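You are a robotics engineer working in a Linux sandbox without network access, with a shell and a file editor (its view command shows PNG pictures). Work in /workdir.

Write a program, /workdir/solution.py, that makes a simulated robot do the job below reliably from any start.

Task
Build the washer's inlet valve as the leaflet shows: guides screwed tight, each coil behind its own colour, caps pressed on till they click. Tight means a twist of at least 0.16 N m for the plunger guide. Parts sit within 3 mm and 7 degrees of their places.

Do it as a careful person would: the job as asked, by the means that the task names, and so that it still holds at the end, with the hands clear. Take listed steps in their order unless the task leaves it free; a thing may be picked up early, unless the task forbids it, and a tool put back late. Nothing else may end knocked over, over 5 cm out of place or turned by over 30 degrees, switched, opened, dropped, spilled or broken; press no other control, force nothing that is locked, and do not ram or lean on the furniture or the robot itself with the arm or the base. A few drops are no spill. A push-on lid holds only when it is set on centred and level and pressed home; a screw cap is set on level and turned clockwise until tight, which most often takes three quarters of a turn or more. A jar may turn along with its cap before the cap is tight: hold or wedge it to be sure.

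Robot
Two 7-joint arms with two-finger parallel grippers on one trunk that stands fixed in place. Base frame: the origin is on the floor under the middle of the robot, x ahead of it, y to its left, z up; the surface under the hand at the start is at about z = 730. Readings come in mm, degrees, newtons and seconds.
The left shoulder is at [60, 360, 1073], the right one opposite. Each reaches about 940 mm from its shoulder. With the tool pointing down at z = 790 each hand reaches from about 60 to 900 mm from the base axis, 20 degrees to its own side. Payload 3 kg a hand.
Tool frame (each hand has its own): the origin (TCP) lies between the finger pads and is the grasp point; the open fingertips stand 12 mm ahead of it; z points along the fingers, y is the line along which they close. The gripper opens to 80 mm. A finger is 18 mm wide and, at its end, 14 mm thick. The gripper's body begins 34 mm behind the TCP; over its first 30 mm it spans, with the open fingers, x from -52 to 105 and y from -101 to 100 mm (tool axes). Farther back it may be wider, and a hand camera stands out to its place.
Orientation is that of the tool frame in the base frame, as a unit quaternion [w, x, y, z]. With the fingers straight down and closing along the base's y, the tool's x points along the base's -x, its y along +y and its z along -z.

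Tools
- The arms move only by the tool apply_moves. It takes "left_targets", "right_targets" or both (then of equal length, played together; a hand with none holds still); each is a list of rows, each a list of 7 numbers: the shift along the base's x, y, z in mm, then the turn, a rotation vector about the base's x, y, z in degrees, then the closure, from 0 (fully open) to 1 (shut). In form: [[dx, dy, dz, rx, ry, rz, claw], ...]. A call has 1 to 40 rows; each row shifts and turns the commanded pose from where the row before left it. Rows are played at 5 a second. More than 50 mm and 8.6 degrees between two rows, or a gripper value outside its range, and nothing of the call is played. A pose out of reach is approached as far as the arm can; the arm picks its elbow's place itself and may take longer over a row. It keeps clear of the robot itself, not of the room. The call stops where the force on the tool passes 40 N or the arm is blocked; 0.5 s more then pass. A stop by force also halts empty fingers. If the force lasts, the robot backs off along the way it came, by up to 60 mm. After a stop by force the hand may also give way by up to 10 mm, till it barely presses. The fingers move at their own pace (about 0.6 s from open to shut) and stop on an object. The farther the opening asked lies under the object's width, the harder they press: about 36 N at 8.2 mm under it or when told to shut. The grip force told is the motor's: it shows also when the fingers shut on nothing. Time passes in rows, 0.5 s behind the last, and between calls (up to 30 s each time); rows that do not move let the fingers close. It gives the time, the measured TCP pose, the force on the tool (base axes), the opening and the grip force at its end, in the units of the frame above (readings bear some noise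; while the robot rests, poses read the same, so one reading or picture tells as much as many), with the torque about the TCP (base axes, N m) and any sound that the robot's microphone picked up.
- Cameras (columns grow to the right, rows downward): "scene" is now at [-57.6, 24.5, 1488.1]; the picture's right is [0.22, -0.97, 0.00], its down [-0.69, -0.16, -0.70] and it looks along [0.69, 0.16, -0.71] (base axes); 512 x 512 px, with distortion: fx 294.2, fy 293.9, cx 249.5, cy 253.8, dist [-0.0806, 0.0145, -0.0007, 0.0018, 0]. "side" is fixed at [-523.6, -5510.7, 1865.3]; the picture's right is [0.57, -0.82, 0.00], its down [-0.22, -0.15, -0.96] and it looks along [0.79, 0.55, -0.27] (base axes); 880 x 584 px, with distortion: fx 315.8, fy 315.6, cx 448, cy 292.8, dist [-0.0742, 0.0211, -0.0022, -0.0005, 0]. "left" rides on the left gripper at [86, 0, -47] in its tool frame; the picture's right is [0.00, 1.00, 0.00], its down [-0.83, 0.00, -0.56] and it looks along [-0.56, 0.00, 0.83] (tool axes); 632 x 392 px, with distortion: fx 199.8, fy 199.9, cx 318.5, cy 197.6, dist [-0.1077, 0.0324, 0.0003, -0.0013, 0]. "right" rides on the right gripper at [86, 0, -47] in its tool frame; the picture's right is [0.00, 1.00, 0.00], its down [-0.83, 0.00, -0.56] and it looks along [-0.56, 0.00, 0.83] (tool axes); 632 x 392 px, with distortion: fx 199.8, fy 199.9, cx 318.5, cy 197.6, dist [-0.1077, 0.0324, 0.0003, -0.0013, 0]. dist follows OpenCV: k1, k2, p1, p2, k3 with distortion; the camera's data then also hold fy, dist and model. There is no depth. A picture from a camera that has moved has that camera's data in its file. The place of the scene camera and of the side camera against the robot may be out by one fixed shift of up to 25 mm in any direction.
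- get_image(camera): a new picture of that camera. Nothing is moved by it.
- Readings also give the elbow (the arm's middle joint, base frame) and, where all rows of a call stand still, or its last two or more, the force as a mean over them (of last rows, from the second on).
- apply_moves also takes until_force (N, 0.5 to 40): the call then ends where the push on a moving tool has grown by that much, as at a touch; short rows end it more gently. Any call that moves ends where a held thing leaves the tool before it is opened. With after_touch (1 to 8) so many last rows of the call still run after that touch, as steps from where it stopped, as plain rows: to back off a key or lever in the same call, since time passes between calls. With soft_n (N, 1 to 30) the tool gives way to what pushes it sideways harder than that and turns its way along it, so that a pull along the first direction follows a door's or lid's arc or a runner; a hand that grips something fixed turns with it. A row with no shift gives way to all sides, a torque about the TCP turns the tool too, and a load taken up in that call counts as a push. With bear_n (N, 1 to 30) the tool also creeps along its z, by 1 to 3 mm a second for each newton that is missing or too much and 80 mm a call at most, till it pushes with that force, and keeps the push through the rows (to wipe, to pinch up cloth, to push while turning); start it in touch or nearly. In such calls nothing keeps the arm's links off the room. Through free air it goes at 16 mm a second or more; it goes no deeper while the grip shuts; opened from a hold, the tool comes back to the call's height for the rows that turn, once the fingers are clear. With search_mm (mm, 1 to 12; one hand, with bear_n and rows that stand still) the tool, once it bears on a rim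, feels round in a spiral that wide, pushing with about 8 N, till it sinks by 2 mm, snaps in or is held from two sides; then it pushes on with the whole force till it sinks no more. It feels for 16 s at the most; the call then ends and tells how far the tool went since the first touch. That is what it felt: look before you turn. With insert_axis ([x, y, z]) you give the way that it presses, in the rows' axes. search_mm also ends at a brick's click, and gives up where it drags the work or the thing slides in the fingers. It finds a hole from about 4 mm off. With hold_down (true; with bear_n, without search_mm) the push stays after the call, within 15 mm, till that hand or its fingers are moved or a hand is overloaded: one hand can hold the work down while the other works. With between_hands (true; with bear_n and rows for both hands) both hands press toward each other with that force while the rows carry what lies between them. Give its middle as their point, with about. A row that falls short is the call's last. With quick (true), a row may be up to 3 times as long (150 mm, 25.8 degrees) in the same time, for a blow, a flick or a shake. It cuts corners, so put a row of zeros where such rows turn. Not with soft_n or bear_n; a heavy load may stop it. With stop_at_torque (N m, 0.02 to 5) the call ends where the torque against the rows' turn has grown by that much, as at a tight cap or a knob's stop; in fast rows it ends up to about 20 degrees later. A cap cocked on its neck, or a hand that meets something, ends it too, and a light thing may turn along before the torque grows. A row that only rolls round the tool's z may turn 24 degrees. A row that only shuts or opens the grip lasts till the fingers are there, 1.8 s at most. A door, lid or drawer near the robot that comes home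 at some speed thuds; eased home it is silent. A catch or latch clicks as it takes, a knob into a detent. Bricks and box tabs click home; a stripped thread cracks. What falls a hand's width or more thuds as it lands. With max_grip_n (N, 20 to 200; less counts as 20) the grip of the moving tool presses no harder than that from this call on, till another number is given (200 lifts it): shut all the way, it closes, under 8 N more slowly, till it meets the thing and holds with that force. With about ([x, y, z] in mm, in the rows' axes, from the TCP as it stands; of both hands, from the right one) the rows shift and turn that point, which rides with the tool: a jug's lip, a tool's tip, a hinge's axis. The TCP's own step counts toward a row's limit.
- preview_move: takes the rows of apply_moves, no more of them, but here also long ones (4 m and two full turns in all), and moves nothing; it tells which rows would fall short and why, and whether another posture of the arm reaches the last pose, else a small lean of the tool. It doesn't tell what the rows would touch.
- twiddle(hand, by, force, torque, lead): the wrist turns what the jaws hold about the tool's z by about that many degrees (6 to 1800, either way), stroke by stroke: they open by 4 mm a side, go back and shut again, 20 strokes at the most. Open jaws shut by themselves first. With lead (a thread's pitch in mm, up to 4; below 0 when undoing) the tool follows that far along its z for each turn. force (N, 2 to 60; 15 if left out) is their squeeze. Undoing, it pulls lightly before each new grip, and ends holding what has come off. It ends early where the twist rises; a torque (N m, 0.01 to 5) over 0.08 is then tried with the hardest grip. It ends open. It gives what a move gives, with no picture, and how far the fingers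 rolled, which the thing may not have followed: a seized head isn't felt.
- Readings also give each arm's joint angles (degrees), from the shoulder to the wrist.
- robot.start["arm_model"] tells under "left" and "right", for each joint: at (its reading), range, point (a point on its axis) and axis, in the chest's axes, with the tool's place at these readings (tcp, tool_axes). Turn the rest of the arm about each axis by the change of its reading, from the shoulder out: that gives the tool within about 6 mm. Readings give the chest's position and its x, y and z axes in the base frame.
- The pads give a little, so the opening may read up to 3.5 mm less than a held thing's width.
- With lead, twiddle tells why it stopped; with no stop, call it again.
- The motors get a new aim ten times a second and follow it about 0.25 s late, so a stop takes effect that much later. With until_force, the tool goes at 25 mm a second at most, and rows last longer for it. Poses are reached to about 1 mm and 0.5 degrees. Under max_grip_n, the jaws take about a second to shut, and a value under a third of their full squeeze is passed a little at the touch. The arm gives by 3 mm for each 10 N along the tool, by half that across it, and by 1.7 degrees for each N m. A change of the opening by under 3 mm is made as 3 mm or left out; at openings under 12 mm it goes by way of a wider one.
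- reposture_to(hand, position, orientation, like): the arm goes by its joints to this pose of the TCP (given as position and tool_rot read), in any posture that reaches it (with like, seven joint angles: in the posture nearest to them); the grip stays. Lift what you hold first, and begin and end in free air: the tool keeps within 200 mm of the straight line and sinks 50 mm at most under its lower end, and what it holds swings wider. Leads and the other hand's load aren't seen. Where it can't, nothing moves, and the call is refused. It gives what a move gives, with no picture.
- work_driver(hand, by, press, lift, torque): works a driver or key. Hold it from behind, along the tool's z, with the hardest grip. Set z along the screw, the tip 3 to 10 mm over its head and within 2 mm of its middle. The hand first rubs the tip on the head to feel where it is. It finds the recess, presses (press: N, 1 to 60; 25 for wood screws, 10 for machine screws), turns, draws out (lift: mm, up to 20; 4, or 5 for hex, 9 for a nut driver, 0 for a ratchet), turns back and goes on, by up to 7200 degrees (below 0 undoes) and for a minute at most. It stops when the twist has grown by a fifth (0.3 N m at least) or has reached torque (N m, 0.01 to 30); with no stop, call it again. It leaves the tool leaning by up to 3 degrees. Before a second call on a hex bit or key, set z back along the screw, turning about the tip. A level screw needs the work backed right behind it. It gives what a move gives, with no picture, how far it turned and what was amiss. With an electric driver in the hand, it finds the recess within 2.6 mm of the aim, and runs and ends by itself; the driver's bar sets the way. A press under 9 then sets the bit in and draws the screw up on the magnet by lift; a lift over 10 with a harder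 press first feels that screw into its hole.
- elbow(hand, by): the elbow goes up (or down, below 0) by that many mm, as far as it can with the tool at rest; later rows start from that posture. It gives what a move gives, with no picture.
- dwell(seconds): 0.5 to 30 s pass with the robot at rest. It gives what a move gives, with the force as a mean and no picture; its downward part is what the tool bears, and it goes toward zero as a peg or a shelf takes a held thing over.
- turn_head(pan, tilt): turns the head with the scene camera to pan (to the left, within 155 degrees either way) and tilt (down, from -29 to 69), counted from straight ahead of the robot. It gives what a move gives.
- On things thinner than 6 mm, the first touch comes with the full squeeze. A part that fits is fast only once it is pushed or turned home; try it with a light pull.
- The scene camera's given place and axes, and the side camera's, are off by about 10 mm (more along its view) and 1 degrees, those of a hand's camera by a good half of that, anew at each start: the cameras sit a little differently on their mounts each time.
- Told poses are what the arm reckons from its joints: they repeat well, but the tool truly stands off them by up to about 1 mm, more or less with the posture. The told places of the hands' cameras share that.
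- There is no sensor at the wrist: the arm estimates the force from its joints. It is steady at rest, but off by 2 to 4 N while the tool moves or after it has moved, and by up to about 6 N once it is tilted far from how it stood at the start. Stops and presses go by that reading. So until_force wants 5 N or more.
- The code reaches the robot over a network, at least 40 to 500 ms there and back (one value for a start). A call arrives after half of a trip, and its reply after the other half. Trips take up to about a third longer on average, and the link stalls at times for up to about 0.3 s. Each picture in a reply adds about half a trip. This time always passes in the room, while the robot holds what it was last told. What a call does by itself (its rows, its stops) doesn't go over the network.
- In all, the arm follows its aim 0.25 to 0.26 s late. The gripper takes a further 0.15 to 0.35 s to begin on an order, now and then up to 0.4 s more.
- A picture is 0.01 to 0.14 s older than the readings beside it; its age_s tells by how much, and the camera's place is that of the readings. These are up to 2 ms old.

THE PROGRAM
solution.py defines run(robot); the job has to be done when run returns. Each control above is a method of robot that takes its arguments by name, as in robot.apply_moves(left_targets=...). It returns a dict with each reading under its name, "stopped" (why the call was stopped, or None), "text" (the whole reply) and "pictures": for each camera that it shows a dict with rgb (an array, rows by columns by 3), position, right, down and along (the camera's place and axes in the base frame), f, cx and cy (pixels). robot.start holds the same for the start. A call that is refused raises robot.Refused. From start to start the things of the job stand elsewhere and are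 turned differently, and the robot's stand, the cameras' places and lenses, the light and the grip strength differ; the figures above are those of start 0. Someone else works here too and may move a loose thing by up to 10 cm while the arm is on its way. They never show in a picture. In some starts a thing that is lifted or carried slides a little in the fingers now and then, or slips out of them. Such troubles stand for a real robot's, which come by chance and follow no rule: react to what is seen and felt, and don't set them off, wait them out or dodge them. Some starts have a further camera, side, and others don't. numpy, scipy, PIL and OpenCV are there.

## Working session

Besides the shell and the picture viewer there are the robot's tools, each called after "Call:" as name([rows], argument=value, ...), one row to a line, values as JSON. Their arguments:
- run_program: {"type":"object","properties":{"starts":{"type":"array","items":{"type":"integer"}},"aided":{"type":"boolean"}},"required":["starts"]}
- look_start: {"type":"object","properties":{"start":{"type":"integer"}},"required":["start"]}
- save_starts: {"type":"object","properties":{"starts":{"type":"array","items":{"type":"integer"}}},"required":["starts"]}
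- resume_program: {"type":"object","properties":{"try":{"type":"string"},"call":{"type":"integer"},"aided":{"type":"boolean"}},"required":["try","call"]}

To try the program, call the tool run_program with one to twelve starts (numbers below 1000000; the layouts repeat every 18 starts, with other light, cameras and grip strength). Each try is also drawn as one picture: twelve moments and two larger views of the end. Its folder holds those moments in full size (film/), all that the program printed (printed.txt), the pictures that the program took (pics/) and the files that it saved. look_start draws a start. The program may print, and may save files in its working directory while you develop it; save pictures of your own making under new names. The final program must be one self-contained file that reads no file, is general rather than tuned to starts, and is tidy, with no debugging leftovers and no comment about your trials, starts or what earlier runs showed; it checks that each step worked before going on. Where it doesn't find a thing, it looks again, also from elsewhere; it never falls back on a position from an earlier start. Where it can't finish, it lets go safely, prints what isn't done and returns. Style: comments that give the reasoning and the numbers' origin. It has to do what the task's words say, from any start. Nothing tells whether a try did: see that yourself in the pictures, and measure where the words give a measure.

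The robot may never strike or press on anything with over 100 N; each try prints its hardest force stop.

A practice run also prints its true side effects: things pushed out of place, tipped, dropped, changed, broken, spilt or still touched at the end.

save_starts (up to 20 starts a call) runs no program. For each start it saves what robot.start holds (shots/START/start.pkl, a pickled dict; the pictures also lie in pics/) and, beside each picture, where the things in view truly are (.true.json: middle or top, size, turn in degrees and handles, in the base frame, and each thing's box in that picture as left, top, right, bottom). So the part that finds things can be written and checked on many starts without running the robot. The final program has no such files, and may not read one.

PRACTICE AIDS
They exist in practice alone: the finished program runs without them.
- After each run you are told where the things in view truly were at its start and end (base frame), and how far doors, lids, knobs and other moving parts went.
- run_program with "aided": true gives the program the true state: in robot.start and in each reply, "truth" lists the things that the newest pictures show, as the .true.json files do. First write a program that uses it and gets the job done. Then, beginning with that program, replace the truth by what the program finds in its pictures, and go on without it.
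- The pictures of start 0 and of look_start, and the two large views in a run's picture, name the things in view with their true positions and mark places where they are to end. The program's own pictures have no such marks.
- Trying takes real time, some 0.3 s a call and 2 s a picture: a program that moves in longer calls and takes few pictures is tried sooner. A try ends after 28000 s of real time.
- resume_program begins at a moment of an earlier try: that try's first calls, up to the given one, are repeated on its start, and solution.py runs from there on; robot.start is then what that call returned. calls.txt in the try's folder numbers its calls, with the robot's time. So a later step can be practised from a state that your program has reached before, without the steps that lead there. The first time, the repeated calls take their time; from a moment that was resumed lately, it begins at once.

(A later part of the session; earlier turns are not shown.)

```bash
cd /workdir && cat src/g_plan.py src/e_parts.py; cat dev/hooks.py; cat dev/resume.py; ls dev
```

```text
# -- Planning moves and grips ----------------------------------------------------------------------

def carried(points, pose):
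    return pose[:3] + points @ tool_axes(pose).T


class Room:
    """What is known of the things on the table, and how a hand gets around among them."""

    def __init__(self, valve, hands):
        self.hands, self.valve = hands, valve
        self.board, self.leaflet = Thing(BOARD, valve.origin, valve.axes), None
        # Fitted parts are kept in the valve's frame, by their steps: the valve isn't fixed.
        self.loose, self.fitted, self.tried = [], {}, []

    def tries(self, part):
        """How often the hand has gone for this part here in vain; it may be a shadow."""
        return sum(old.kind is part.kind and np.linalg.norm(old.origin - part.origin) < 8
                   for old in self.tried)

    def assembly(self, without=None):
        parts = [part for step, part in self.fitted.items() if step is not without]
        return self.valve.solids + solids_of(self.valve.bears(parts))

    def solids(self, without=None, firm=0.0, loose=0.0):
        """Everything but one loose part or step, grown by margins for firm and for loose things."""
        things = [thing for thing in self.loose + [self.leaflet] if thing not in (None, without)]
        return ([solid.grown(firm) for solid in self.board.solids + self.assembly(without)]
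                + [solid.grown(loose) for solid in solids_of(things)])

    def ground(self, points):
        """Height of what a loose part would rest on: table, board, rack or base plate."""
        height = np.zeros(len(points))
        for solid in self.board.solids + self.valve.solids[:1]:
            over = solid.distance(points * [1, 1, 0] + solid.centre * UP) < 0
            height[over] = np.maximum(height[over], solid.centre[2] + solid.half[2])
        return height

    def on_ground(self, points):
        return np.c_[points[:, :2], self.ground(points)]

    def park(self, hand):
        if not hand.resting():
            self.cross(hand, hand.rest)
        if hand.crooked():
            hand.straighten()

    def make_way(self, hand):
        self.park(self.hands[hand is self.hands[0]])

    def travel(self, hand, goal, load=None):
        self.make_way(hand)
        self.cross(hand, goal, load)

    def cross(self, hand, goal, load=None):
        """Up, across and down, 12 mm clear of everything, but low: a load may slip."""
        more = load.at(load.kind.points) if load else hand_points(round(hand.opening))
        points = np.vstack([hand_points(round(hand.gap)), more])
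        obstacles = self.solids(firm=12, loose=12)
        for height in np.arange(max(hand.pose[2], goal[2]), 1200, 15):
            up, over = (raised(pose, height - pose[2]) for pose in (hand.pose, goal))
            way = [hand.drawn_in(pose) for pose in between(up, over, 20, 7)]
            if all(clear(carried(points, pose), obstacles) for pose in [up] + way + [over]):
                break
        # The arm lags, so it waits for a row at each corner.
        way = [hand.drawn_in(pose) for pose in between(up, over, 34)[:-1]]
        hand.go(up, up, *way, over, over, goal)

    def look_at(self, hand, point, yaw, back=50, height=100):
        """A picture from as near the wanted eye point as reach and things allow."""
        pose = np.r_[point, yaw, 0]
        pose[:3] += turn(z=yaw) @ [-back, 0, height] - tool_axes(pose) @ hand.eye
        pose, obstacles = hand.drawn_in(pose), self.solids(firm=12, loose=12)
        while not clear(carried(hand_points(round(hand.opening)), pose), obstacles):
            pose = hand.drawn_in(raised(pose, 8))
        self.travel(hand, pose)
        return hand.look()

    def look_round(self, point, asides, back=50, height=100):
        """Pictures of a point from several sides, by the hand that is out unless it is far."""
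        hand = min(self.hands, key=lambda h: np.linalg.norm(h.shoulder - point) + 60 * h.resting())
        return [self.look_at(hand, point, hand.bearing(point) - hand.sign * aside, back, height)
                for aside in asides]

    def free_spots(self, part):
        """Three places on the board with 65 mm of room, if possible, and in reach of both hands."""
        cells = self.board.at(grid((-215, 75, 10), (-305, 305, 10), 0))
        others = self.solids(without=part)[2:]
        space = np.min([solid.distance(cells + 8 * UP) for solid in others], axis=0)
        stretch = np.array([max(hand.stretch(np.r_[cell + 40 * UP, 0, 0]) for hand in self.hands)
                            for cell in cells])
        score = (np.minimum(space, 65) - 0.3 * np.maximum(stretch - 690, 0)
                 - 0.02 * np.linalg.norm(cells - part.origin, axis=1))
        score[space < part.kind.size + 5] = -np.inf
        for _ in range(3):
            spot = cells[score.argmax()]
            score[np.linalg.norm(cells - spot, axis=1) < 50] = -np.inf
            yield spot

    def reaches(self, hand, *stops):
        """The robot won't let a hand through the other arm, so that one makes way first."""
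        self.make_way(hand)
        return hand.reaches(*stops)

    def stroke(self, point, opening, angle):
        """A hand and its poses at a point, for the longest free clockwise turn up to the angle.

        The poses lie a row's turn apart. A hand that leans reaches farther, but upright is better.
        """
        points, obstacles = hand_points(round(opening)), self.solids(firm=1, loose=5)
        strokes, most = [], angle // 8 + 1
        for hand, pitch in itertools.product(self.hands, (0, -6, 6, -12, 12, -18, 18)):
            poses = [np.r_[point, yaw, pitch] for yaw in range(240, -241, -8)]
            for free, run in itertools.groupby(poses, lambda pose: hand.may_reach(pose, 4)
                                               and clear(carried(points, pose), obstacles)):
                if free:
                    run = list(run)
                    run = run[max(0, len(run) - most) // 2:][:most]
                    merit = (len(run) / most / (1 + abs(pitch) / 12) - 0.1 * hand.resting()
                             - hand.stretch(run[len(run) // 2]) / 3000)
                    strokes.append((merit, hand, run))
        for _, hand, run in sorted(strokes, key=lambda stroke: -stroke[0]):
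            if len(run) >= min(most, 4) and self.reaches(hand, raised(run[0], 40), run[0], run[-1]):
                return hand, run
        raise Failed("no hand has room at the valve")


TIP_CORNERS = np.array([(x, y, TIP) for x in (-9, 9) for y in (-20, -1, 1, 20)], float)


class Grip:
    """A way to take a part by one of its cylinders, with the TCP at a level along its axis.

    A lying part that is hemmed in can be taken askew, so that the closing jaws square it up, or
    end to end (skew 90). Either only serves to lay it down in the open.
    """

    def __init__(self, room, hand, part, shape, level, yaw, pitch, skew=0):
        self.hand, self.part, self.shape, self.level, self.skew = hand, part, shape, level, skew
        radius, low, high = shape
        self.pose = np.r_[part.origin + level * part.axis, yaw, pitch]
        self.width = part.kind.height if skew == 90 else 2 * radius
        self.span = self.width + (self.width / 3 + 18) * np.tan(np.radians(abs(skew) % 90))
        # The tips can't go below the ground, so a low part gets only the pads' ends or corners.
        tips = carried(TIP_CORNERS + np.sign(TIP_CORNERS) * [0, self.span / 2, 0], self.pose)
        self.pose[2] += max(0, (room.ground(tips) + 1.2 - tips[:, 2]).max())
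        self.take_at(self.pose)
        if skew == 90:
            touch = np.arange(-radius, radius, 0.5)[:, None] * [0, 0, 1]
        else:
            touch = np.arange(low + 0.25, high, 0.5)[:, None] * self.held.axis
        # The pad is 18 mm wide and reaches from 6.8 mm behind the TCP to the tip.
        on_pad = np.abs(self.held.origin + touch - [0, 0, 2.8]) < [9, 9, 9.6]
        self.contact = 0.5 * on_pad.all(1).sum()

    def take_at(self, pose):
        """Sets how the part sits in the tool frame once the jaws have centred and squared it."""
        axes = tool_axes(pose)
        held = self.part.moved(-axes.T @ pose[:3], axes.T)
        axis = unit(held.axis * ([0, 1, 0] if self.skew == 90 else [1, 0, 1]))
        origin = (held.origin + self.level * held.axis) * [1, 0, 1] - self.level * axis
        squared = turn(*np.degrees(np.cross(held.axis, axis)))
        self.held = Thing(held.kind, origin, squared @ held.axes)

    def holds(self):
        """The pads give, so the opening reads up to 3.5 mm under the width."""
        return abs(self.hand.gap - self.width) < 3.5

    def pitch_for(self, tilt):
        if self.skew:
            return self.pose[4] if abs(tilt) == 90 else np.inf
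        return wrap(tilt - np.degrees(np.arctan2(-self.held.axis[0], -self.held.axis[2])))

    def pose_for(self, spot, tilt, yaw):
        """The pose that rests the held part on a spot, tilted toward the yaw's heading."""
        pose = np.r_[spot + self.part.kind.rest_height(abs(tilt)) * UP, yaw, self.pitch_for(tilt)]
        pose[:3] -= tool_axes(pose) @ self.held.origin
        return pose


def approaches(part):
    """Yields the part either way up, a yaw, a skew and what these two cost."""
    if not 8 < part.tilt < 172:
        for angle in range(-360, 361, 15):
            # A coil's terminals stand out, so the jaws stay over 50 degrees away from them.
            aside = abs(np.sin(np.radians(angle))) if part.kind in COILS.values() else 0
            if aside < 0.6:
                yield part, part.yaw + angle, 0, 2 * aside
        return
    skews = (0, -15, 15, -30, 30, 90) if abs(part.tilt - 90) < 20 else (0,)
    flipped = Thing(part.kind, part.origin, part.axes @ turn(x=180))
    for way_up in (part, flipped) if part.kind.reversible else (part,):
        for angle, skew in itertools.product(range(-360, 361, 180), skews):
            yield way_up, heading(way_up.axis) + angle + skew, skew, min(abs(skew) / 15, 3)


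def grips(room, loose):
    """All grips that may be in reach and lay 6 mm of the part on the pads, each with a cost.

    The cost favours a near hand that is already out, little twist and lean, a long contact and
    the part's top, which keeps the fingers clear of the seat.
    """
    downs, step = ((-3, 0, 3, 7), 6) if loose.tilt < 8 else ((-3, 0, 3, 7, 12, 18, 24), 3)
    shapes = loose.kind.cylinders
    holds = [(shape, shape[2] - down) for shape in shapes for down in downs]
    for hand, (part, yaw, skew, cost) in itertools.product(room.hands, approaches(loose)):
        cost += (abs(yaw - hand.bearing(part.origin)) / 200 + 0.3 * hand.resting()
                 + np.linalg.norm(part.origin - hand.shoulder) / 400)
        for pitch in range(-48, 61, 6 if skew else step):
            if hand.may_reach(np.r_[part.origin, yaw, pitch], -30):
                for shape, level in [(shapes[-1], 0)] if skew == 90 else holds:
                    grip = Grip(room, hand, part, shape, level, yaw, pitch, skew)
                    if grip.contact >= min(6, shape[2] - shape[1]):
                        yield grip, (cost + (pitch / 40) ** 2 + 6 / grip.contact
                                     + (shapes[-1, 2] - shape[2]) / 20)


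class Planner:
    """Chooses grips and poses. Wide margins to loose things and to full stretch are tried first."""

    # The clearance to loose things, and how much wider than the part the jaws open.
    MARGINS = ((7, 14), (3, 10), (1, 7))

    def __init__(self, room, part):
        self.room, self.part, self.asked = room, part, {}
        self.obstacles = {margin: room.solids(part, 1, margin) for margin, _ in self.MARGINS}
        self.free = functools.cache(self.free)

    def free(self, hand, opening, margin, *pose):
        pose = np.array(pose)
        points = carried(hand_points(round(opening)), pose)
        return hand.may_reach(pose, 2 * margin - 2) and all(
            clear(points + rise * UP, self.obstacles[margin]) for rise in (0, 15, 40))

    def reached(self, hand, *poses):
        key = hand, len(poses), *np.round(poses[-1] / [30, 30, 30, 1, 1])
        if key not in self.asked:
            stops = [stop for pose in poses for stop in (raised(pose, 80), pose)]
            self.asked[key] = self.room.reaches(hand, *stops)
        return self.asked[key]

    def places(self, grip, spots, tilt, facing, margin, play):
        """Yields (spot, tilt, yaw) at which the hand has room to set the part down and open."""
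        for spot in spots:
            for yaw in end_yaws(grip, spot, tilt, facing):
                # Beside a lying part, the tips come as near the ground as when they took it.
                pose = raised(grip.pose_for(spot, tilt, yaw), 2 * (abs(tilt) == 90))
                if self.free(grip.hand, grip.width + play, margin, *pose.round(1)):
                    yield spot, tilt, yaw

    def move(self, spots, tilts=(0,), facing=None, lean=60):
        """A grip and a place on one of the spots, or None.

        lean limits the hand's pitch as it sets down; facing is where a coil's terminals must point.
        """
        choices = [(cost + 2.5 * (grip.pitch_for(tilt) / lean) ** 2, grip, tilt)
                   for grip, cost in grips(self.room, self.part) for tilt in tilts
                   if abs(grip.pitch_for(tilt)) <= lean]
        choices.sort(key=lambda choice: choice[0])
        for (margin, play), (_, grip, tilt) in itertools.product(self.MARGINS, choices):
            if (self.free(grip.hand, grip.span + play, margin, *grip.pose)
                    and clear(hand_points(round(grip.width + 2)), grip.held.solids)):
                for place in self.places(grip, spots, tilt, facing, margin, play):
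                    if not self.reached(grip.hand, grip.pose):
                        break
                    if self.reached(grip.hand, grip.pose, grip.pose_for(*place)):
                        grip.play = play
                        return grip, place
        return None

    def way_down(self, grip, spots):
        """A place for a part that is already in the hand, or None."""
        tilt = min((0, -90, 90), key=lambda tilt: abs(grip.pitch_for(tilt)))
        return next((place for margin, _ in self.MARGINS
                     for place in self.places(grip, spots, tilt, None, margin, grip.play)
                     if self.reached(grip.hand, grip.pose_for(*place))), None)


def end_yaws(grip, spot, tilt, facing):
    """Yaws to set down at, best first.

    A part left lying should point across the arm's line: the wrist bends most easily sideways.
    """
    if facing is not None:
        upright = grip.held.moved(0, tool_axes([0, 0, 0, 0, grip.pitch_for(0)]))
        return wrap(facing - upright.yaw) + np.array([0, -360, 360])
    bearing = grip.hand.bearing(spot)
    liked = (bearing + grip.pose[3]) / 2
    if abs(tilt) == 90:
        liked = bearing - 90 * grip.hand.sign * (grip.skew != 90)
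< truncated lines 293-306 >
... float) - [0, height / 2, height / 2]
        super().__init__(name, [cylinder(*c) for c in self.cylinders],
                         [ring(r, z - height / 2, 2.0) for r, z in rims])
        self.size = np.hypot(self.cylinders[:, 0].max(), height / 2)
        self.points = np.vstack([solid.points(4) for solid in self.solids])
        # For the search: 36 outline points for each elevation of the eye, which lies toward x.
        outlines = [self.outline(200 * turn(y=-e)[:, 0]) for e in np.linspace(-89, 89, 31)]
        self.outlines = np.float32([o[np.int32(np.linspace(0, len(o) - 1, 36))] for o in outlines])

    def outline(self, eye):
        """The rims and the cylinders' contours that this eye can see."""
        edges = [self.edges]
        for radius, low, high in self.cylinders:
            if np.hypot(*eye[:2]) > radius + 5:
                graze = np.degrees(np.arccos(radius / np.hypot(*eye[:2])))
                for angle in np.radians(heading(eye) + np.array([-graze, graze])):
                    x, y = radius * np.cos(angle), radius * np.sin(angle)
                    edges.append(line((x, y, low), (x, y, high), 2.0))
        edges = np.vstack(edges)
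        return edges[~hidden(edges[:, :3], eye, self.solids)]

    def rest_height(self, tilt):
        """Height of the middle over the lowest point."""
        if tilt % 180 == 0:
            return self.height / 2
        radius, ends = self.cylinders[:, :1], self.cylinders[:, 1:]
        return np.max(radius * np.sin(np.radians(tilt)) - ends * np.cos(np.radians(tilt)))


# Paints against the board's wood, in logarithms: red/green, blue/green and brightness, then how
# far each varies with the light.
PAINTS = {"black": ((-0.03, 0.10, -1.50), (0.18, 0.25, 0.40)),
          "plain": ((-0.03, 0.05, -0.30), (0.22, 0.35, 0.75)),
          "green": ((-0.42, -0.22, -0.80), (0.22, 0.30, 0.80)),
          "orange": ((0.42, -0.42, -0.60), (0.18, 0.30, 0.70)),
          "red": ((0.63, -0.05, -1.10), (0.22, 0.22, 0.60)),
          "blue": ((-0.20, 0.50, -0.95), (0.20, 0.22, 0.50)),
          "yellow": ((0.11, -0.82, -0.80), (0.15, 0.28, 0.60))}

# Sizes as the edges show in pictures. A stepped part that lies on both its widths is tilted past
# level; a short one may also lean on an edge.
DIAPHRAGM = Kind("diaphragm", 22, [(12.3, 0.3, 3.3), (8.2, 3.3, 22)],
                 [(12.3, 0.3), (12.3, 3.3), (8.1, 22)], "black", (35, 103, 180))
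PLUNGER = Kind("plunger", 36, [(4.85, 0.3, 35.7)], [(4.5, 0.3), (4.5, 35.7)], "plain",
               reversible=True)
GUIDE = Kind("guide", 62, [(19.6, 0, 27.3), (8.4, 27.3, 61)],
             [(19.6, 0), (17, 0), (19.6, 27.3), (8.4, 27.3), (7.1, 62.2)], "plain", (90, 108.5))
COILS = {colour: Kind(colour + " coil", 26, [(17.7, 0, 26)],
                      [(17.7, 0), (8.8, 0), (17.7, 26), (8.8, 26)], colour, reversible=True)
         for colour in SEATS}
CAP = Kind("cap", 13, [(11.9, 0.3, 12.8)], [(11.9, 0.3), (9, 0.3), (11.4, 13)], "green",
           (35, 90, 180))
FILTER = Kind("filter", 44, [(9.8, 0.7, 26.5), (6.5, 26.5, 43.7)],
              [(9.7, 0.7), (9.9, 23.4), (9.9, 26.5), (6.5, 43.7)], "orange", (90, 101))


# A coil's two terminals are plates 8 mm apart that stand out by 5 mm at half its height.
TERMINALS = np.vstack([line((x0, y + aside, z0), (22.7, y + aside, z1), 0.9) for y in (-4, 4)
                       for x0, aside, z0, z1 in ((18, -0.6, 3, 3), (18, 0.6, 3, 3), (18, 0, -3, -3),
                                                 (22.7, 0, -3, 3))])
TERMINAL_FACES = np.vstack([grid((18.2, 22.2, 1), (-4, 4, 8), z) for z in (-2.5, 0, 2, 3)])


def turned_to_terminals(coil, views, solids):
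    """The standing coil with its x toward the terminals.

    Each degree is scored by the plates' edges, and by how their colour differs from what lies
    within 30 degrees either way. The count starts at 8, so that a few points can't decide.
    """
    solids = solids + [solid.grown(1) for solid in coil.solids]
    outline = np.vstack([placed(TERMINALS, coil.origin, turn(z=yaw)) for yaw in range(360)])
    faces = np.array([coil.origin + TERMINAL_FACES @ turn(z=yaw).T for yaw in range(360)])
    total, count = np.zeros((2, 360)), np.full((2, 360), 8.0)
    for view in views:
        tones = view.tones(view.pixels(faces))
        odd = np.linalg.norm(tones - median_filter(tones, (61, 1, 1), mode="wrap"), axis=2)
        for i, (points, score) in enumerate(((outline[:, :3], view.agreement(outline)),
                                             (faces.reshape(-1, 3), odd / (odd + 0.3)))):
            shown = view.shows(points, solids).reshape(360, -1)
            total[i] += (score.reshape(360, -1) * shown).sum(1)
            count[i] += shown.sum(1)
    return Thing(coil.kind, coil.origin, turn(z=(total / count).sum(0).argmax()))

# ---------------- dev hooks ----------------
import pickle,time,traceback,re,os
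np.set_printoptions(precision=1,suppress=True,linewidth=250)
LOG=open('log.txt','w');ST=dict(truth=[],clock=0,n=0,job=None)
def log(*a): _print(f"[{ST['n']} {ST['clock']:.0f}s]",*a,file=LOG,flush=True)
class Proxy:
    def __init__(s,r): s.r=r;s.start=r.start;s.Refused=r.Refused
    def __getattr__(s,name):
        def f(**k):
            o=getattr(s.r,name)(**k);ST['n']+=1
            if 'clock' in o: ST['clock']=o['clock']
            if name=='get_image': ST['truth']=o.get('truth') or []
            if name=='preview_move' and 'fall short' in o['text']: log('  preview',o['text'][:200].replace('\n',' '))
            if name in('apply_moves','reposture_to','elbow'):
                side=k.get('hand') or ('left' if 'left_targets' in k else 'right');opt={a:b for a,b in k.items() if 'targets' not in a and a!='max_grip_n'}
                extra=[l[:200] for l in o['text'].split('\n') if l and not l.startswith(('left_','right_','chest','clock','head ','head:','stopped','stops so')) and 'joints allow' not in l and 'played' not in l[:40]]
                with open('moves.txt','a') as m: _print(ST['n'],ST['clock'],side[0],len(k.get(side+'_targets',[])),opt,o[side+'_position'],o[side+'_finger_gap'],o[side+'_force'],o[side+'_moment'],o[side+'_joint angles'],file=m)
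                if o['stopped'] or extra or 'bear_n' in opt or name!='apply_moves':
                    log('  ',side[0],name[:5],opt,'z',o[side+'_position'][2],'gap',o[side+'_finger_gap'],'F',o[side+'_force'],'M',o[side+'_moment'],'STOP '+re.sub(r'stopped in row|\(\w+ hand\): |; the commanded.*','',o['stopped'])[:150] if o['stopped'] else '',extra or '')
            return o
        return f
def kind_of(name):
    for k,K in (('cap',CAP),('guide',GUIDE),('plunger',PLUNGER),*[(c+' coil',k) for c,k in COILS.items()],('filter',FILTER),('diaphragm',DIAPHRAGM),('valve body',VALVE)):
        if k in name: return K
def true_centre(t):
    c=np.array(t['centre'],float)
    if 'valve body' in t['name']: return c+turn(z=t['yaw']+90)@[26,0,-21]
    return c-2.5*turn(z=t['yaw'])[:,1] if 'coil' in t['name'] and 'cap' not in t['name'] else c
def nearest(part,truth=None):
    T=[t for t in (ST['truth'] if truth is None else truth) if kind_of(t['name']) is part.kind]
    return min(T,key=lambda t:np.linalg.norm(true_centre(t)-part.origin)) if T else None
def vs(part,truth=None):
    t=nearest(part,truth)
    return f"err {part.origin-true_centre(t)} tilt {part.tilt:.0f}/{t['tilt']} head {heading(part.axis) if part.tilt>8 else part.yaw-90:.0f}/{t['yaw']:.0f}" if t else ''
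_vi=View.__init__
def vinit(s,hand,pic):
    _vi(s,hand,pic);s.truth=ST['truth'];s.raw=cv2.imencode('.png',pic['rgb'][:,:,::-1])[1];s.meta={k:v for k,v in pic.items() if k!='rgb'};s.n=ST['n']
View.__init__=vinit
def pv(v): return dict(side=v.hand.side,position=v.position,axes=v.axes,gap=v.gap,png=v.raw,meta=v.meta,truth=v.truth,n=v.n,eye=v.hand.eye,eye_axes=v.hand.eye_axes)
def pp(p): return (p.kind.name,p.origin,p.axes)
def ps(S): return [(s.centre,s.half,s.axes) for s in S]
def record(**k):
    with open('rec.pkl','ab') as f: pickle.dump(k,f)
_measure=measure
def measure(part,views,solids,*a,**k):
    seen,score=_measure(part,views,solids,*a,**k);st=traceback.extract_stack();who=st[-2].name
    T=[t for v in views for t in v.truth]
    d=seen.origin-part.origin
    if who=='check_hold' and (t:=nearest(part,T)): who+=f' true {(true_centre(t)-part.origin)@views[0].axes}'.replace(' ','_')
    ang=wrap(seen.yaw-part.yaw) if part.kind is VALVE else np.degrees(np.arccos(min(1,seen.axis@part.axis)))
    log(f'  {who} {part.kind.name} v{len(views)} sc {score:.2f} moved {d} {ang:.1f}',vs(seen,T))
    record(what=st[-2].name,part=pp(part),seen=pp(seen),views=[pv(v) for v in views],solids=ps(solids),n=ST['n'],args=a)
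    return seen,score
_search=Job.search
def search(s,views,*a,**k):
    t0=time.process_time();out=_search(s,views,*a,**k);R=s.room;T=[t for v in views for t in v.truth];loc=lambda p:(p-R.board.origin)@R.board.axes
    log('search',len(R.loose),'fitted',len(R.fitted),f'views {len(views)} {time.process_time()-t0:.0f}s','valve',R.valve.origin,round(R.valve.yaw,2),'leaflet',loc(R.leaflet.origin),round(R.leaflet.yaw,1))
    for p in R.loose:
        t=nearest(p,T)
        if p.score<.42 or p.tilt>8 or t and np.linalg.norm(true_centre(t)-p.origin)>2.5: log('    ',p.kind.name,loc(p.origin),f'{p.score:.2f} tilt {p.tilt:.0f}',vs(p,T))
    seen={}
    for t in T:
        if kind_of(t['name']) not in (None,VALVE): seen[t['name'],tuple(np.round(np.array(t['centre'])/8))]=t
    for t in seen.values():
        if all(p.kind is not kind_of(t['name']) or np.linalg.norm(p.origin-true_centre(t))>5 for p in R.loose+R.valve.bears(R.fitted.values())): log('     MISS',t['name'],(true_centre(t)-R.valve.origin)@R.valve.axes,'tilt',t['tilt'])
    record(what='search',views=[pv(v) for v in views],board=pp(R.board),valve=pp(R.valve),leaflet=pp(R.leaflet),fitted=[pp(p) for p in R.fitted.values()],loose=[pp(p) for p in R.loose],n=ST['n'])
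    return out
Job.search=search
_inspect=Job.inspect
def inspect(s,part):
    V=[];lr=s.room.look_round
    s.room.look_round=lambda *a:V.extend(lr(*a)) or V
    try:
        out=_inspect(s,part);T=[t for v in V for t in v.truth]
        log('  inspect',part.kind.name,f'moved {out.origin-part.origin}',vs(out,T));return out
    finally:
        del s.room.look_round
        record(what='inspect',part=pp(part),views=[pv(v) for v in V],solids=ps(s.room.solids()),n=ST['n'])
Job.inspect=inspect
_move=Planner.move
def move(s,*a,**k):
    t0=time.process_time();m=_move(s,*a,**k);room,part=s.room,s.part
    log('plan',part.kind.name,(part.origin-room.board.origin)@room.board.axes,f'{time.process_time()-t0:.0f}s',m and f'{m[0].hand.side} {m[0].pose[3:]} -> {m[0].pose_for(*m[1])[3:]} lv {m[0].level:.0f} c {m[0].contact} skew {m[0].skew} play {m[0].play}')
    if not m: record(what='plan',views=[],part=pp(part),args=(a,k),board=pp(room.board),valve=pp(room.valve),leaflet=pp(room.leaflet),fitted=[pp(p) for p in room.fitted.values()],loose=[pp(p) for p in room.loose if p is not part],n=ST['n'])
    return m
Planner.move=move
_terminals=turned_to_terminals
def turned_to_terminals(coil,views,*a):
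    out=_terminals(coil,views,*a);log('  terminals',round(out.yaw),vs(out,[t for v in views for t in v.truth]));return out
_stroke=Room.stroke
def stroke(s,*a):
    t0=time.process_time();h,run=_stroke(s,*a);log('stroke',h.side,run[0][3:],run[-1][3:],f'{time.process_time()-t0:.0f}s');return h,run
Room.stroke=stroke
DROP=0.0
_cross=Room.cross;RNG=np.random.default_rng()
def cross(s,hand,goal,load=None):
    if load is None or traceback.extract_stack()[-3].name!='mount' or RNG.random()>=DROP: return _cross(s,hand,goal,load)
    def go(*stops):
        poses=[hand.pose]
        for stop in stops: poses+=between(poses[-1],stop)
        k=int(RNG.integers(3,len(poses)+2));poses+=[poses[-1]]*4
        if k>36: k=36
        rows,aim=hand.rows(poses[1:k+3])
        for r in rows[hand.side+'_targets'][-3:]: r[6]=1-min(80,hand.gap+12)/80
        log('INJECT drop of',load.kind.name,'at',(poses[k][:3]-s.valve.origin)@s.valve.axes)
        hand.read(hand.robot.apply_moves(**rows));hand.aim=(hand.position,hand.axes) if hand.reply['stopped'] else aim
        hand.opening=min(80,hand.gap+12);hand.stay(4);hand.jaws(0)
        raise Failed('dropped on purpose')
    hand.go=go
    try: _cross(s,hand,goal,load)
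    finally: del hand.go
Room.cross=cross
_gauge=Job.gauge
def gauge(s,step,views):
    out=_gauge(s,step,views)
    if out is None: log('  gauge NONE',step.name)
    return out
Job.gauge=gauge
_run=run
_print=print
def print(*a,**k):
    log('PRINT',*a)
    _print(*a,**k)
def run(robot):
    try: _run(Proxy(robot))
    except Exception: log(traceback.format_exc());raise
    log('end')
TWIST={}
_fetch=Job.fetch
def fetch(s,step):
    yaw=_fetch(s,step)
    d=TWIST.get(step.kind.name,0)
    if d and s.grip.hand.may_turn(s.room.valve.origin,yaw+d): log('INJECT twist',d);return yaw+d
    if d: log('INJECT twist',-d);return yaw-d
    return yaw
Job.fetch=fetch
"""python3 dev/resume.py RUN CALL experiment.py : builds solution.py that restores the job's state at that call and runs experiment(job)"""
import sys,base64,pickle,glob,subprocess
sys.path.insert(0,'/workdir')
from rec import *
run,call,exp=sys.argv[1],int(sys.argv[2]),sys.argv[3]
R=[r for r in recs(run) if r['n']<=call];S=[r for r in R if r['what']=='search'][-1]
cal={v['side']:(v['eye'],v['eye_axes']) for r in R for v in r['views']}
valve=[r['seen'] for r in R if r['what']=='locate_valve'][-1]
fitted=[r['part'] for r in R if r['what']=='gauge']
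s=pickle.load(open(sorted(glob.glob('/workdir/shots/*/start.pkl'))[0],'rb'))
L=lambda x:[L(y) for y in x] if isinstance(x,(list,tuple)) else x.tolist() if hasattr(x,'tolist') else x
state=dict(cal={k:L(v) for k,v in cal.items()},valve=L(valve),board=L(S['board']),leaflet=L(S['leaflet']),loose=L(S['loose']),arm_model=s['arm_model'])
subprocess.run('./mk.sh',shell=True,cwd='/workdir')
open('/workdir/solution.py','a').write(f'''
from numpy import array
STATE={state!r}
KINDS={{k.name:k for k in (VALVE,BOARD,LEAFLET,DIAPHRAGM,PLUNGER,GUIDE,CAP,FILTER,*COILS.values())}}
def thing(p): return Thing(KINDS[p[0]],p[1],np.array(p[2]))
def restored(robot,fitted=0):
    robot=Proxy(robot);robot.start=dict(robot.start);robot.start.setdefault('arm_model',STATE['arm_model'])
    job=Job(robot)
    for h in job.hands: h.eye,h.eye_axes=map(np.array,STATE['cal'][h.side]);h.opening=float(h.gap)
    R=job.room=Room(thing(STATE['valve']),job.hands);R.board=thing(STATE['board']);R.leaflet=thing(STATE['leaflet'])
    R.loose=[thing(p) for p in STATE['loose']]
    for step in job.steps[:fitted]: R.fitted[step]=step.home;step.done=True
    wanted=[s.kind for s in job.steps[fitted:]];R.loose=[p for p in R.loose if p.kind in wanted]
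    return job
'''+open(exp).read()+'''
def run(robot):
    try: experiment(robot)
    except Exception: log(traceback.format_exc());raise
    log('end')
''')
ed.py
exp1.py
exp2.py
exp3.py
f.sh
hooks.py
resume.py
sum.py
x_flip.py
x_term.py
```

```bash
cd /workdir && ls runs | tail -20 && for r in runs/04[0-2]*; do echo == $r; ls $r; cat $r/printed.txt | cut -c1-260 | head -70; done; cat dev/f.sh dev/ed.py dev/sum.py; sed -n 1,20p src/e_parts.py
```

```text
032_start93
032_start95
032_start97
033_start102
033_start103
033_start106
033_start107
034_start102
035_start102
036_start203
036_start208
036_start211
036_start214
036_start216
037_start216
038_start216
039_start216
040_start216
041_start216
042_start216
== runs/040_start216
calls.txt
film
film.png
printed.txt
solution.py
[742.3, 196.0, 849.1] [0.3, 0.1, 2.1] [0.24, 0.02, 0.05] ['heard: snap', 'stopped in row 22 (left hand): the force on the tool changed by as much as was asked; the commanded pose now l']
== runs/041_start216
calls.txt
film
film.png
printed.txt
solution.py
226 [741.2 197.  847.3] stopped in row 19 (left hand): the force on the tool changed by as much as was asked; the commanded 
228 [740.8 195.8 847.4] stopped in row 20 (left hand): the force on the tool changed by as much as was asked; the commanded 
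234 [741.2 195.3 847.2] stopped in row 21 (left hand): the force on the tool changed by as much as was asked; the commanded 
235 [740.4 195.9 847.4] stopped in row 18 (left hand): the force on the tool changed by as much as was asked; the commanded 
236 [741.2 194.5 847.4] stopped in row 20 (left hand): the force on the tool changed by as much as was asked; the commanded 
237 [740.4 196.4 847.2] stopped in row 19 (left hand): the force on the tool changed by as much as was asked; the commanded 
238 [741.6 193.2 847.4] stopped in row 20 (left hand): the force on the tool changed by as much as was asked; the commanded 
239 [740.2 197.3 847.2] stopped in row 20 (left hand): the force on the tool changed by as much as was asked; the commanded 
241 [740.7 197.9 847.2] stopped in row 19 (left hand): the force on the tool changed by as much as was asked; the commanded 
242 [740.4 194.8 847.4] stopped in row 19 (left hand): the force on the tool changed by as much as was asked; the commanded 
243 [741.8 194.5 847.4] stopped in row 21 (left hand): the force on the tool changed by as much as was asked; the commanded 
244 [742.4 195.3 847.1] stopped in row 21 (left hand): the force on the tool changed by as much as was asked; the commanded 
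245 [740.  195.6 847.2] stopped in row 20 (left hand): the force on the tool changed by as much as was asked; the commanded 
247 [740.4 197.1 847.1] stopped in row 20 (left hand): the force on the tool changed by as much as was asked; the commanded 
248 [740.8 196.5 847.2] stopped in row 21 (left hand): the force on the tool changed by as much as was asked; the commanded 
249 [740.4 195.6 847.1] stopped in row 20 (left hand): the force on the tool changed by as much as was asked; the commanded 
250 [742.3 196.8 847.1] stopped in row 20 (left hand): the force on the tool changed by as much as was asked; the commanded 
251 [741.  195.9 847.2] stopped in row 18 (left hand): the force on the tool changed by as much as was asked; the commanded 
252 [741.7 194.7 847.3] stopped in row 21 (left hand): the force on the tool changed by as much as was asked; the commanded 
253 [741.8 196.3 847.1] stopped in row 19 (left hand): the force on the tool changed by as much as was asked; the commanded 
254 [741.3 195.7 847.2] stopped in row 21 (left hand): the force on the tool changed by as much as was asked; the commanded 
255 [740.2 196.2 846.8] stopped in row 20 (left hand): the force on the tool changed by as much as was asked; the commanded 
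256 [740.7 196.5 847. ] stopped in row 20 (left hand): the force on the tool changed by as much as was asked; the commanded 
257 [742.5 196.1 847.1] stopped in row 20 (left hand): the force on the tool changed by as much as was asked; the commanded 
258 [740.4 195.4 846.9] stopped in row 20 (left hand): the force on the tool changed by as much as was asked; the commanded 
259 [742.  195.3 847.2] stopped in row 21 (left hand): the force on the tool changed by as much as was asked; the commanded 
260 [740.6 195.7 847. ] stopped in row 21 (left hand): the force on the tool changed by as much as was asked; the commanded 
261 [742.  195.6 847. ] stopped in row 20 (left hand): the force on the tool changed by as much as was asked; the commanded 
262 [741.  196.4 847. ] stopped in row 21 (left hand): the force on the tool changed by as much as was asked; the commanded 
263 [740.5 195.8 846.9] stopped in row 19 (left hand): the force on the tool changed by as much as was asked; the commanded 
264 [741.7 194.1 846.8] stopped in row 22 (left hand): the force on the tool changed by as much as was asked; the commanded 
265 [742.1 195.1 847. ] stopped in row 21 (left hand): the force on the tool changed by as much as was asked; the commanded 
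266 [742.2 195.6 847. ] stopped in row 20 (left hand): the force on the tool changed by as much as was asked; the commanded 
267 [741.4 196.  847.2] stopped in row 21 (left hand): the force on the tool changed by as much as was asked; the commanded 
268 [741.2 194.6 847.1] stopped in row 20 (left hand): the force on the tool changed by as much as was asked; the commanded 
269 [741.5 196.  846.8] stopped in row 19 (left hand): the force on the tool changed by as much as was asked; the commanded 
270 [741.7 195.8 846.8] stopped in row 19 (left hand): the force on the tool changed by as much as was asked; the commanded 
271 [740.7 194.9 846.9] stopped in row 19 (left hand): the force on the tool changed by as much as was asked; the commanded 
272 [740.9 196.3 846.8] stopped in row 21 (left hand): the force on the tool changed by as much as was asked; the commanded 
273 [740.4 194.7 847. ] stopped in row 19 (left hand): the force on the tool changed by as much as was asked; the commanded 
274 [741.7 195.4 847. ] stopped in row 20 (left hand): the force on the tool changed by as much as was asked; the commanded 
275 [740.4 195.4 846.8] stopped in row 19 (left hand): the force on the tool changed by as much as was asked; the commanded 
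276 [740.4 195.6 846.5] stopped in row 20 (left hand): the force on the tool changed by as much as was asked; the commanded 
277 [742.6 195.7 847. ] stopped in row 22 (left hand): the force on the tool changed by as much as was asked; the commanded 
278 [741.2 196.7 846.7] stopped in row 21 (left hand): the force on the tool changed by as much as was asked; the commanded 
279 [740.3 194.7 846.6] stopped in row 21 (left hand): the force on the tool changed by as much as was asked; the commanded 
280 [741.  194.6 846.7] stopped in row 21 (left hand): the force on the tool changed by as much as was asked; the commanded 
281 [741.  195.2 846.7] stopped in row 22 (left hand): the force on the tool changed by as much as was asked; the commanded 
282 [741.5 196.2 846.7] stopped in row 19 (left hand): the force on the tool changed by as much as was asked; the commanded 
283 [741.6 196.6 846.7] stopped in row 20 (left hand): the force on the tool changed by as much as was asked; the commanded 
284 [740.6 195.7 846.6] stopped in row 19 (left hand): the force on the tool changed by as much as was asked; the commanded 
285 [741.  194.9 846.7] stopped in row 20 (left hand): the force on the tool changed by as much as was asked; the commanded 
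286 [741.4 194.8 846.9] stopped in row 19 (left hand): the force on the tool changed by as much as was asked; the commanded 
287 [739.9 196.3 845.8] stopped in row 19 (left hand): the force on the tool changed by as much as was asked; the commanded 
288 [741.9 194.5 846.9] stopped in row 21 (left hand): the force on the tool changed by as much as was asked; the commanded 
289 [742.3 196.3 846.7] stopped in row 20 (left hand): the force on the tool changed by as much as was asked; the commanded 
290 [738.9 195.8 842.5] stopped in row 18 (left hand): the force on the tool changed by as much as was asked; the commanded 
291 [741.  196.1 840.8] stopped in row 25 (left hand): the force on the tool changed by as much as was asked; the commanded 
292 [741.3 194.3 842.9] stopped in row 23 (left hand): the force on the tool changed by as much as was asked; the commanded 
293 [742.8 195.3 847.1] stopped in row 20 (left hand): the force on the tool changed by as much as was asked; the commanded 
294 [740.9 196.5 843.2] stopped in row 20 (left hand): the force on the tool changed by as much as was asked; the commanded 
295 [741.4 195.7 833.4] 
296 [741.3 196.9 832.3] 
297 [741.  195.5 834.2] stopped in row 20 (left hand): the force on the tool changed by as much as was asked; the commanded 
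298 [741.6 195.5 833.3] 
299 [742.3 196.3 834.5] stopped in row 23 (left hand): the force on the tool changed by as much as was asked; the commanded 
[  3   0   0   0   0   0   0   0   0   0   0   0   0   0   0   0  10  60
 113  47  38  21   4   3   0   1] [742.3 196.3 834.5]
== runs/042_start216
calls.txt
film
film.png
printed.txt
solution.py
[741.4, 195.0, 839.0] 23.1 40.3 [1.2, 0.3, 0.3] [0.24, 0.11, -0.05]
2 [741.7, 194.9, 838.5] [-0.2, -1.7, 3.6] 23.1 []
4 [742.0, 195.1, 838.3] [1.1, -1.8, 7.3] 23.1 []
6 [742.0, 195.0, 838.3] [-0.2, -0.6, 9.3] 23.1 []
8 [742.1, 195.0, 838.2] [-1.4, -1.4, 12.5] 23.1 []
10 [742.1, 195.0, 838.2] [-4.2, 0.5, 16.6] 23.1 []
12 [742.2, 195.0, 838.1] [-5.2, -0.4, 20.0] 23.1 []
14 [742.2, 195.0, 838.0] [-7.0, 0.1, 23.5] 23.1 []
16 [741.9, 195.1, 837.1] [-7.3, 2.5, 25.5] 23.1 ['heard: snap']
18 [742.3, 195.0, 836.1] [-8.3, 3.1, 28.1] 23.1 []
20 [742.5, 195.0, 835.7] [-9.8, 2.2, 31.6] 23.1 []
22 [742.5, 195.0, 835.6] [-11.7, 2.5, 35.2] 23.1 []
f () 
{ 
    awk -v a=$2 -v b=$3 '{n=substr($1,2)+0; if(n>=a&&n<=b) print}' runs/$1/log.txt | sed 's/locate_valve valve body/LV/; s/the force on the tool changed by as much as was asked/touch/' | grep -v "LV v" | cut -c1-${4:-170}
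}
def sub(path,old,new,count=1):
    path='/workdir/src/'+path;s=open(path).read();assert old in s,(path,old[:60]);open(path,'w').write(s.replace(old,new,count))
def cut(path,a,b,new):
    path='/workdir/src/'+path;s=open(path).read();i=s.index(a);j=s.index(b,i) if b else len(s);open(path,'w').write(s[:i]+new+s[j:])
"""compact summary of run logs: failures, stops, sounds, reach problems"""
import sys,glob,re
for run in sys.argv[1:]:
  for d in sorted(glob.glob(f'/workdir/runs/{run}*')):
    L=open(d+'/log.txt').read().split('\n');print('==',d.split('/')[-1],L[-2][:40]);what='';out=[]
    for l in L:
        m=re.match(r'\[(\d+) (\d+)s\] +(.*)',l)
        if not m:
            if l.strip(): out.append('\n'+l[:160])
            continue
        n,t,s=m.groups()
        if s.startswith('plan'): what=s.split()[1][:4]+(' NONE' if s.endswith('None') else '');out.append(f'\n{n} {s[:70]}') if s.endswith('None') else 0
        elif s.startswith('PRINT'): out.append(f'\n{n} {s[6:150]}\n  ')
        elif s.startswith(('INJECT','MISS','gauge NONE')): out.append(f'{n} {s[:80]};')
        elif s.startswith('search'): out.append(f'[{n} '+'/'.join(s.split()[1:7:2])+']')
        elif 'search_mm' in s: out.append(f'{n}:{what}:SEARCH')
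        elif re.search("'until_force': (6|10|12)",s) and 'STOP' in s: out.append(f'{n}:{what}:touch{re.search(r"z ([0-9]+)",s).group(1)}')
        elif 'stop_at_torque\': 0.3' in s and 'STOP' in s: out.append(f'{n}:tq')
        elif 'stop_at_torque' in s and 'torque grew' in s or 'heard: snap' in s and 'until_force' in s: pass
        elif s.startswith(('l repos','r repos')): out.append('R')
        elif re.match(r'[lr] (apply|repos|elbow)',s): out.append(f'\n{n} {what} '+re.sub(r' M \[.*?\]','',s)[:230]+'\n  ')
    print(' ',' '.join(out).replace('\n   \n','\n'))


# -- The parts -------------------------------------------------------------------------------------

class Kind(Shape):
    """A part's shape: cylinders (radius, from, to) and sharp rims (radius, height) over its foot.

    Tilts are the ways it can rest other than upright.
    """

    def __init__(self, name, height, cylinders, rims, paint, tilts=(90,), reversible=False):
        self.height, self.paint, self.tilts, self.reversible = height, paint, tilts, reversible
        self.cylinders = np.array(cylinders, float) - [0, height / 2, height / 2]
        super().__init__(name, [cylinder(*c) for c in self.cylinders],
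                         [ring(r, z - height / 2, 2.0) for r, z in rims])
        self.size = np.hypot(self.cylinders[:, 0].max(), height / 2)
        self.points = np.vstack([solid.points(4) for solid in self.solids])
        # For the search: 36 outline points for each elevation of the eye, which lies toward x.
        outlines = [self.outline(200 * turn(y=-e)[:, 0]) for e in np.linspace(-89, 89, 31)]
        self.outlines = np.float32([o[np.int32(np.linspace(0, len(o) - 1, 36))] for o in outlines])
```

```bash
cd /workdir && for r in runs/03[7-9]*; do echo == $r; cat $r/printed.txt | cut -c1-260 | head -12; tail -32 $r/solution.py | cut -c1-200; done; tail -25 runs/042*/solution.py; sed -n 460,480p runs/036_start216/calls.txt | cut -c1-220
```

```text
== runs/037_start216
blue coil at the blue seat: the fingers met something beside the blue coil
The valve is built.
        log('INJECT drop of',load.kind.name,'at',(poses[k][:3]-s.valve.origin)@s.valve.axes)
        hand.read(hand.robot.apply_moves(**rows));hand.aim=(hand.position,hand.axes) if hand.reply['stopped'] else aim
        hand.opening=min(80,hand.gap+12);hand.stay(4);hand.jaws(0)
        raise Failed('dropped on purpose')
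    hand.go=go
    try: _cross(s,hand,goal,load)
    finally: del hand.go
Room.cross=cross
_gauge=Job.gauge
def gauge(s,step,views):
    out=_gauge(s,step,views)
    if out is None: log('  gauge NONE',step.name)
    return out
Job.gauge=gauge
_run=run
_print=print
def print(*a,**k):
    log('PRINT',*a)
    _print(*a,**k)
def run(robot):
    try: _run(Proxy(robot))
    except Exception: log(traceback.format_exc());raise
    log('end')
TWIST={}
_fetch=Job.fetch
def fetch(s,step):
    yaw=_fetch(s,step)
    d=TWIST.get(step.kind.name,0)
    if d and s.grip.hand.may_turn(s.room.valve.origin,yaw+d): log('INJECT twist',d);return yaw+d
    if d: log('INJECT twist',-d);return yaw-d
    return yaw
Job.fetch=fetch
== runs/038_start216
clock: 1087.5
left_position: [744.1, 194.1, 849.0]
left_tool_rot: [0.0, 0.469, 0.883, 0.001]
left_force: [0.8, 0.2, 0.4]
left_moment: [0.23, 0.12, -0.08]
left_finger_gap: 0.0
left_gripper_force: 0.1
left_joint angles: [20.7, 42.9, -8.6, 89.1, 7.8, 48.5, -46.7]
left_elbow: [322.1, 274.0, 1248.9]
right_position: [559.6, -570.1, 950.2]
right_tool_rot: [-0.001, -0.001, 1.0, 0.001]
right_force: [-0.6, 0.3, -0.6]
def run(robot):
    print(robot.start["text"][:1200])
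    robot.get_image(camera="left")
== runs/039_start216
[741.3, 195.6, 854.2] [0.001, 0.469, 0.883, 0.002] [0.2, -1.5, 1.1] [0.28, -0.02, 0.01]
1 [741.5, 195.8, 853.6] [1.0, -0.7, 1.8] [0.22, 0.08, 0.01] 0.0 []
2 [741.4, 195.5, 852.4] [0.4, -0.3, -0.3] [0.18, 0.01, 0.03] 0.0 []
3 [741.3, 195.7, 851.1] [-0.1, 0.4, -0.7] [0.12, -0.02, 0.0] 0.0 []
4 [741.4, 195.7, 850.1] [-0.1, -0.1, -0.5] [0.18, -0.03, -0.01] 0.0 []
5 [741.5, 195.7, 849.9] [-0.1, 0.2, 1.1] [0.18, -0.02, -0.01] 0.0 []
6 [741.6, 195.7, 849.8] [-0.6, 0.3, 3.5] [0.18, 0.01, -0.01] 0.0 []
7 [741.6, 195.6, 849.8] [0.6, 0.5, 4.8] [0.19, -0.02, -0.01] 0.0 []
8 [741.9, 195.4, 849.7] [-0.9, 0.9, 6.4] [0.15, 0.06, 0.0] 0.0 []
9 [741.9, 195.4, 849.8] [-0.1, 1.4, 7.9] [0.14, 0.04, 0.0] 0.0 []
10 [741.9, 195.4, 849.7] [-0.8, 1.5, 9.7] [0.14, 0.05, 0.0] 0.0 []
11 [742.0, 195.4, 849.7] [-1.9, 1.9, 11.9] [0.15, 0.08, -0.01] 0.0 []
def run(robot):
    s=robot.start;print(s['left_position'],s['left_tool_rot'],s['left_force'],s['left_moment'])
    for i in range(26):
        r=robot.apply_moves(left_targets=[[0,0,-1,0,0,0,1]])
        print(i+1,r['left_position'],r['left_force'],r['left_moment'],r['left_finger_gap'],[l for l in r['text'].split('\n') if l.startswith(('heard','stop'))])
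        if r['stopped'] or r['left_force'][2]>30: break
    robot.get_image(camera="left")
def run(robot):
    s=robot.start;print(s['left_position'],s['left_finger_gap'],s['left_gripper_force'],s['left_force'],s['left_moment'])
    for i in range(14):
        r=robot.apply_moves(left_targets=[[0,0,-1,0,0,0,1]]*2)
        print(2*i+2,r['left_position'],r['left_force'],r['left_finger_gap'],[l[:60] for l in r['text'].split('\n') if l.startswith(('heard','stop'))])
        if r['stopped'] or r['left_force'][2]>33: break
460 1063.5 s apply_moves
461 1065.2 s apply_moves
462 1069.0 s apply_moves
463 1069.2 s get_image
464 1071.0 s apply_moves
465 1074.0 s apply_moves
466 1075.7 s apply_moves
467 1076.8 s apply_moves
468 1077.0 s get_image
469 1077.7 s preview_move
470 1081.0 s apply_moves
471 1082.7 s apply_moves
472 1087.5 s apply_moves
473 1088.6 s apply_moves
474 1090.2 s apply_moves
475 1090.4 s get_image
476 1091.3 s preview_move
477 1091.5 s preview_move
478 1096.2 s apply_moves
479 1096.4 s get_image
480 1100.7 s apply_moves
```

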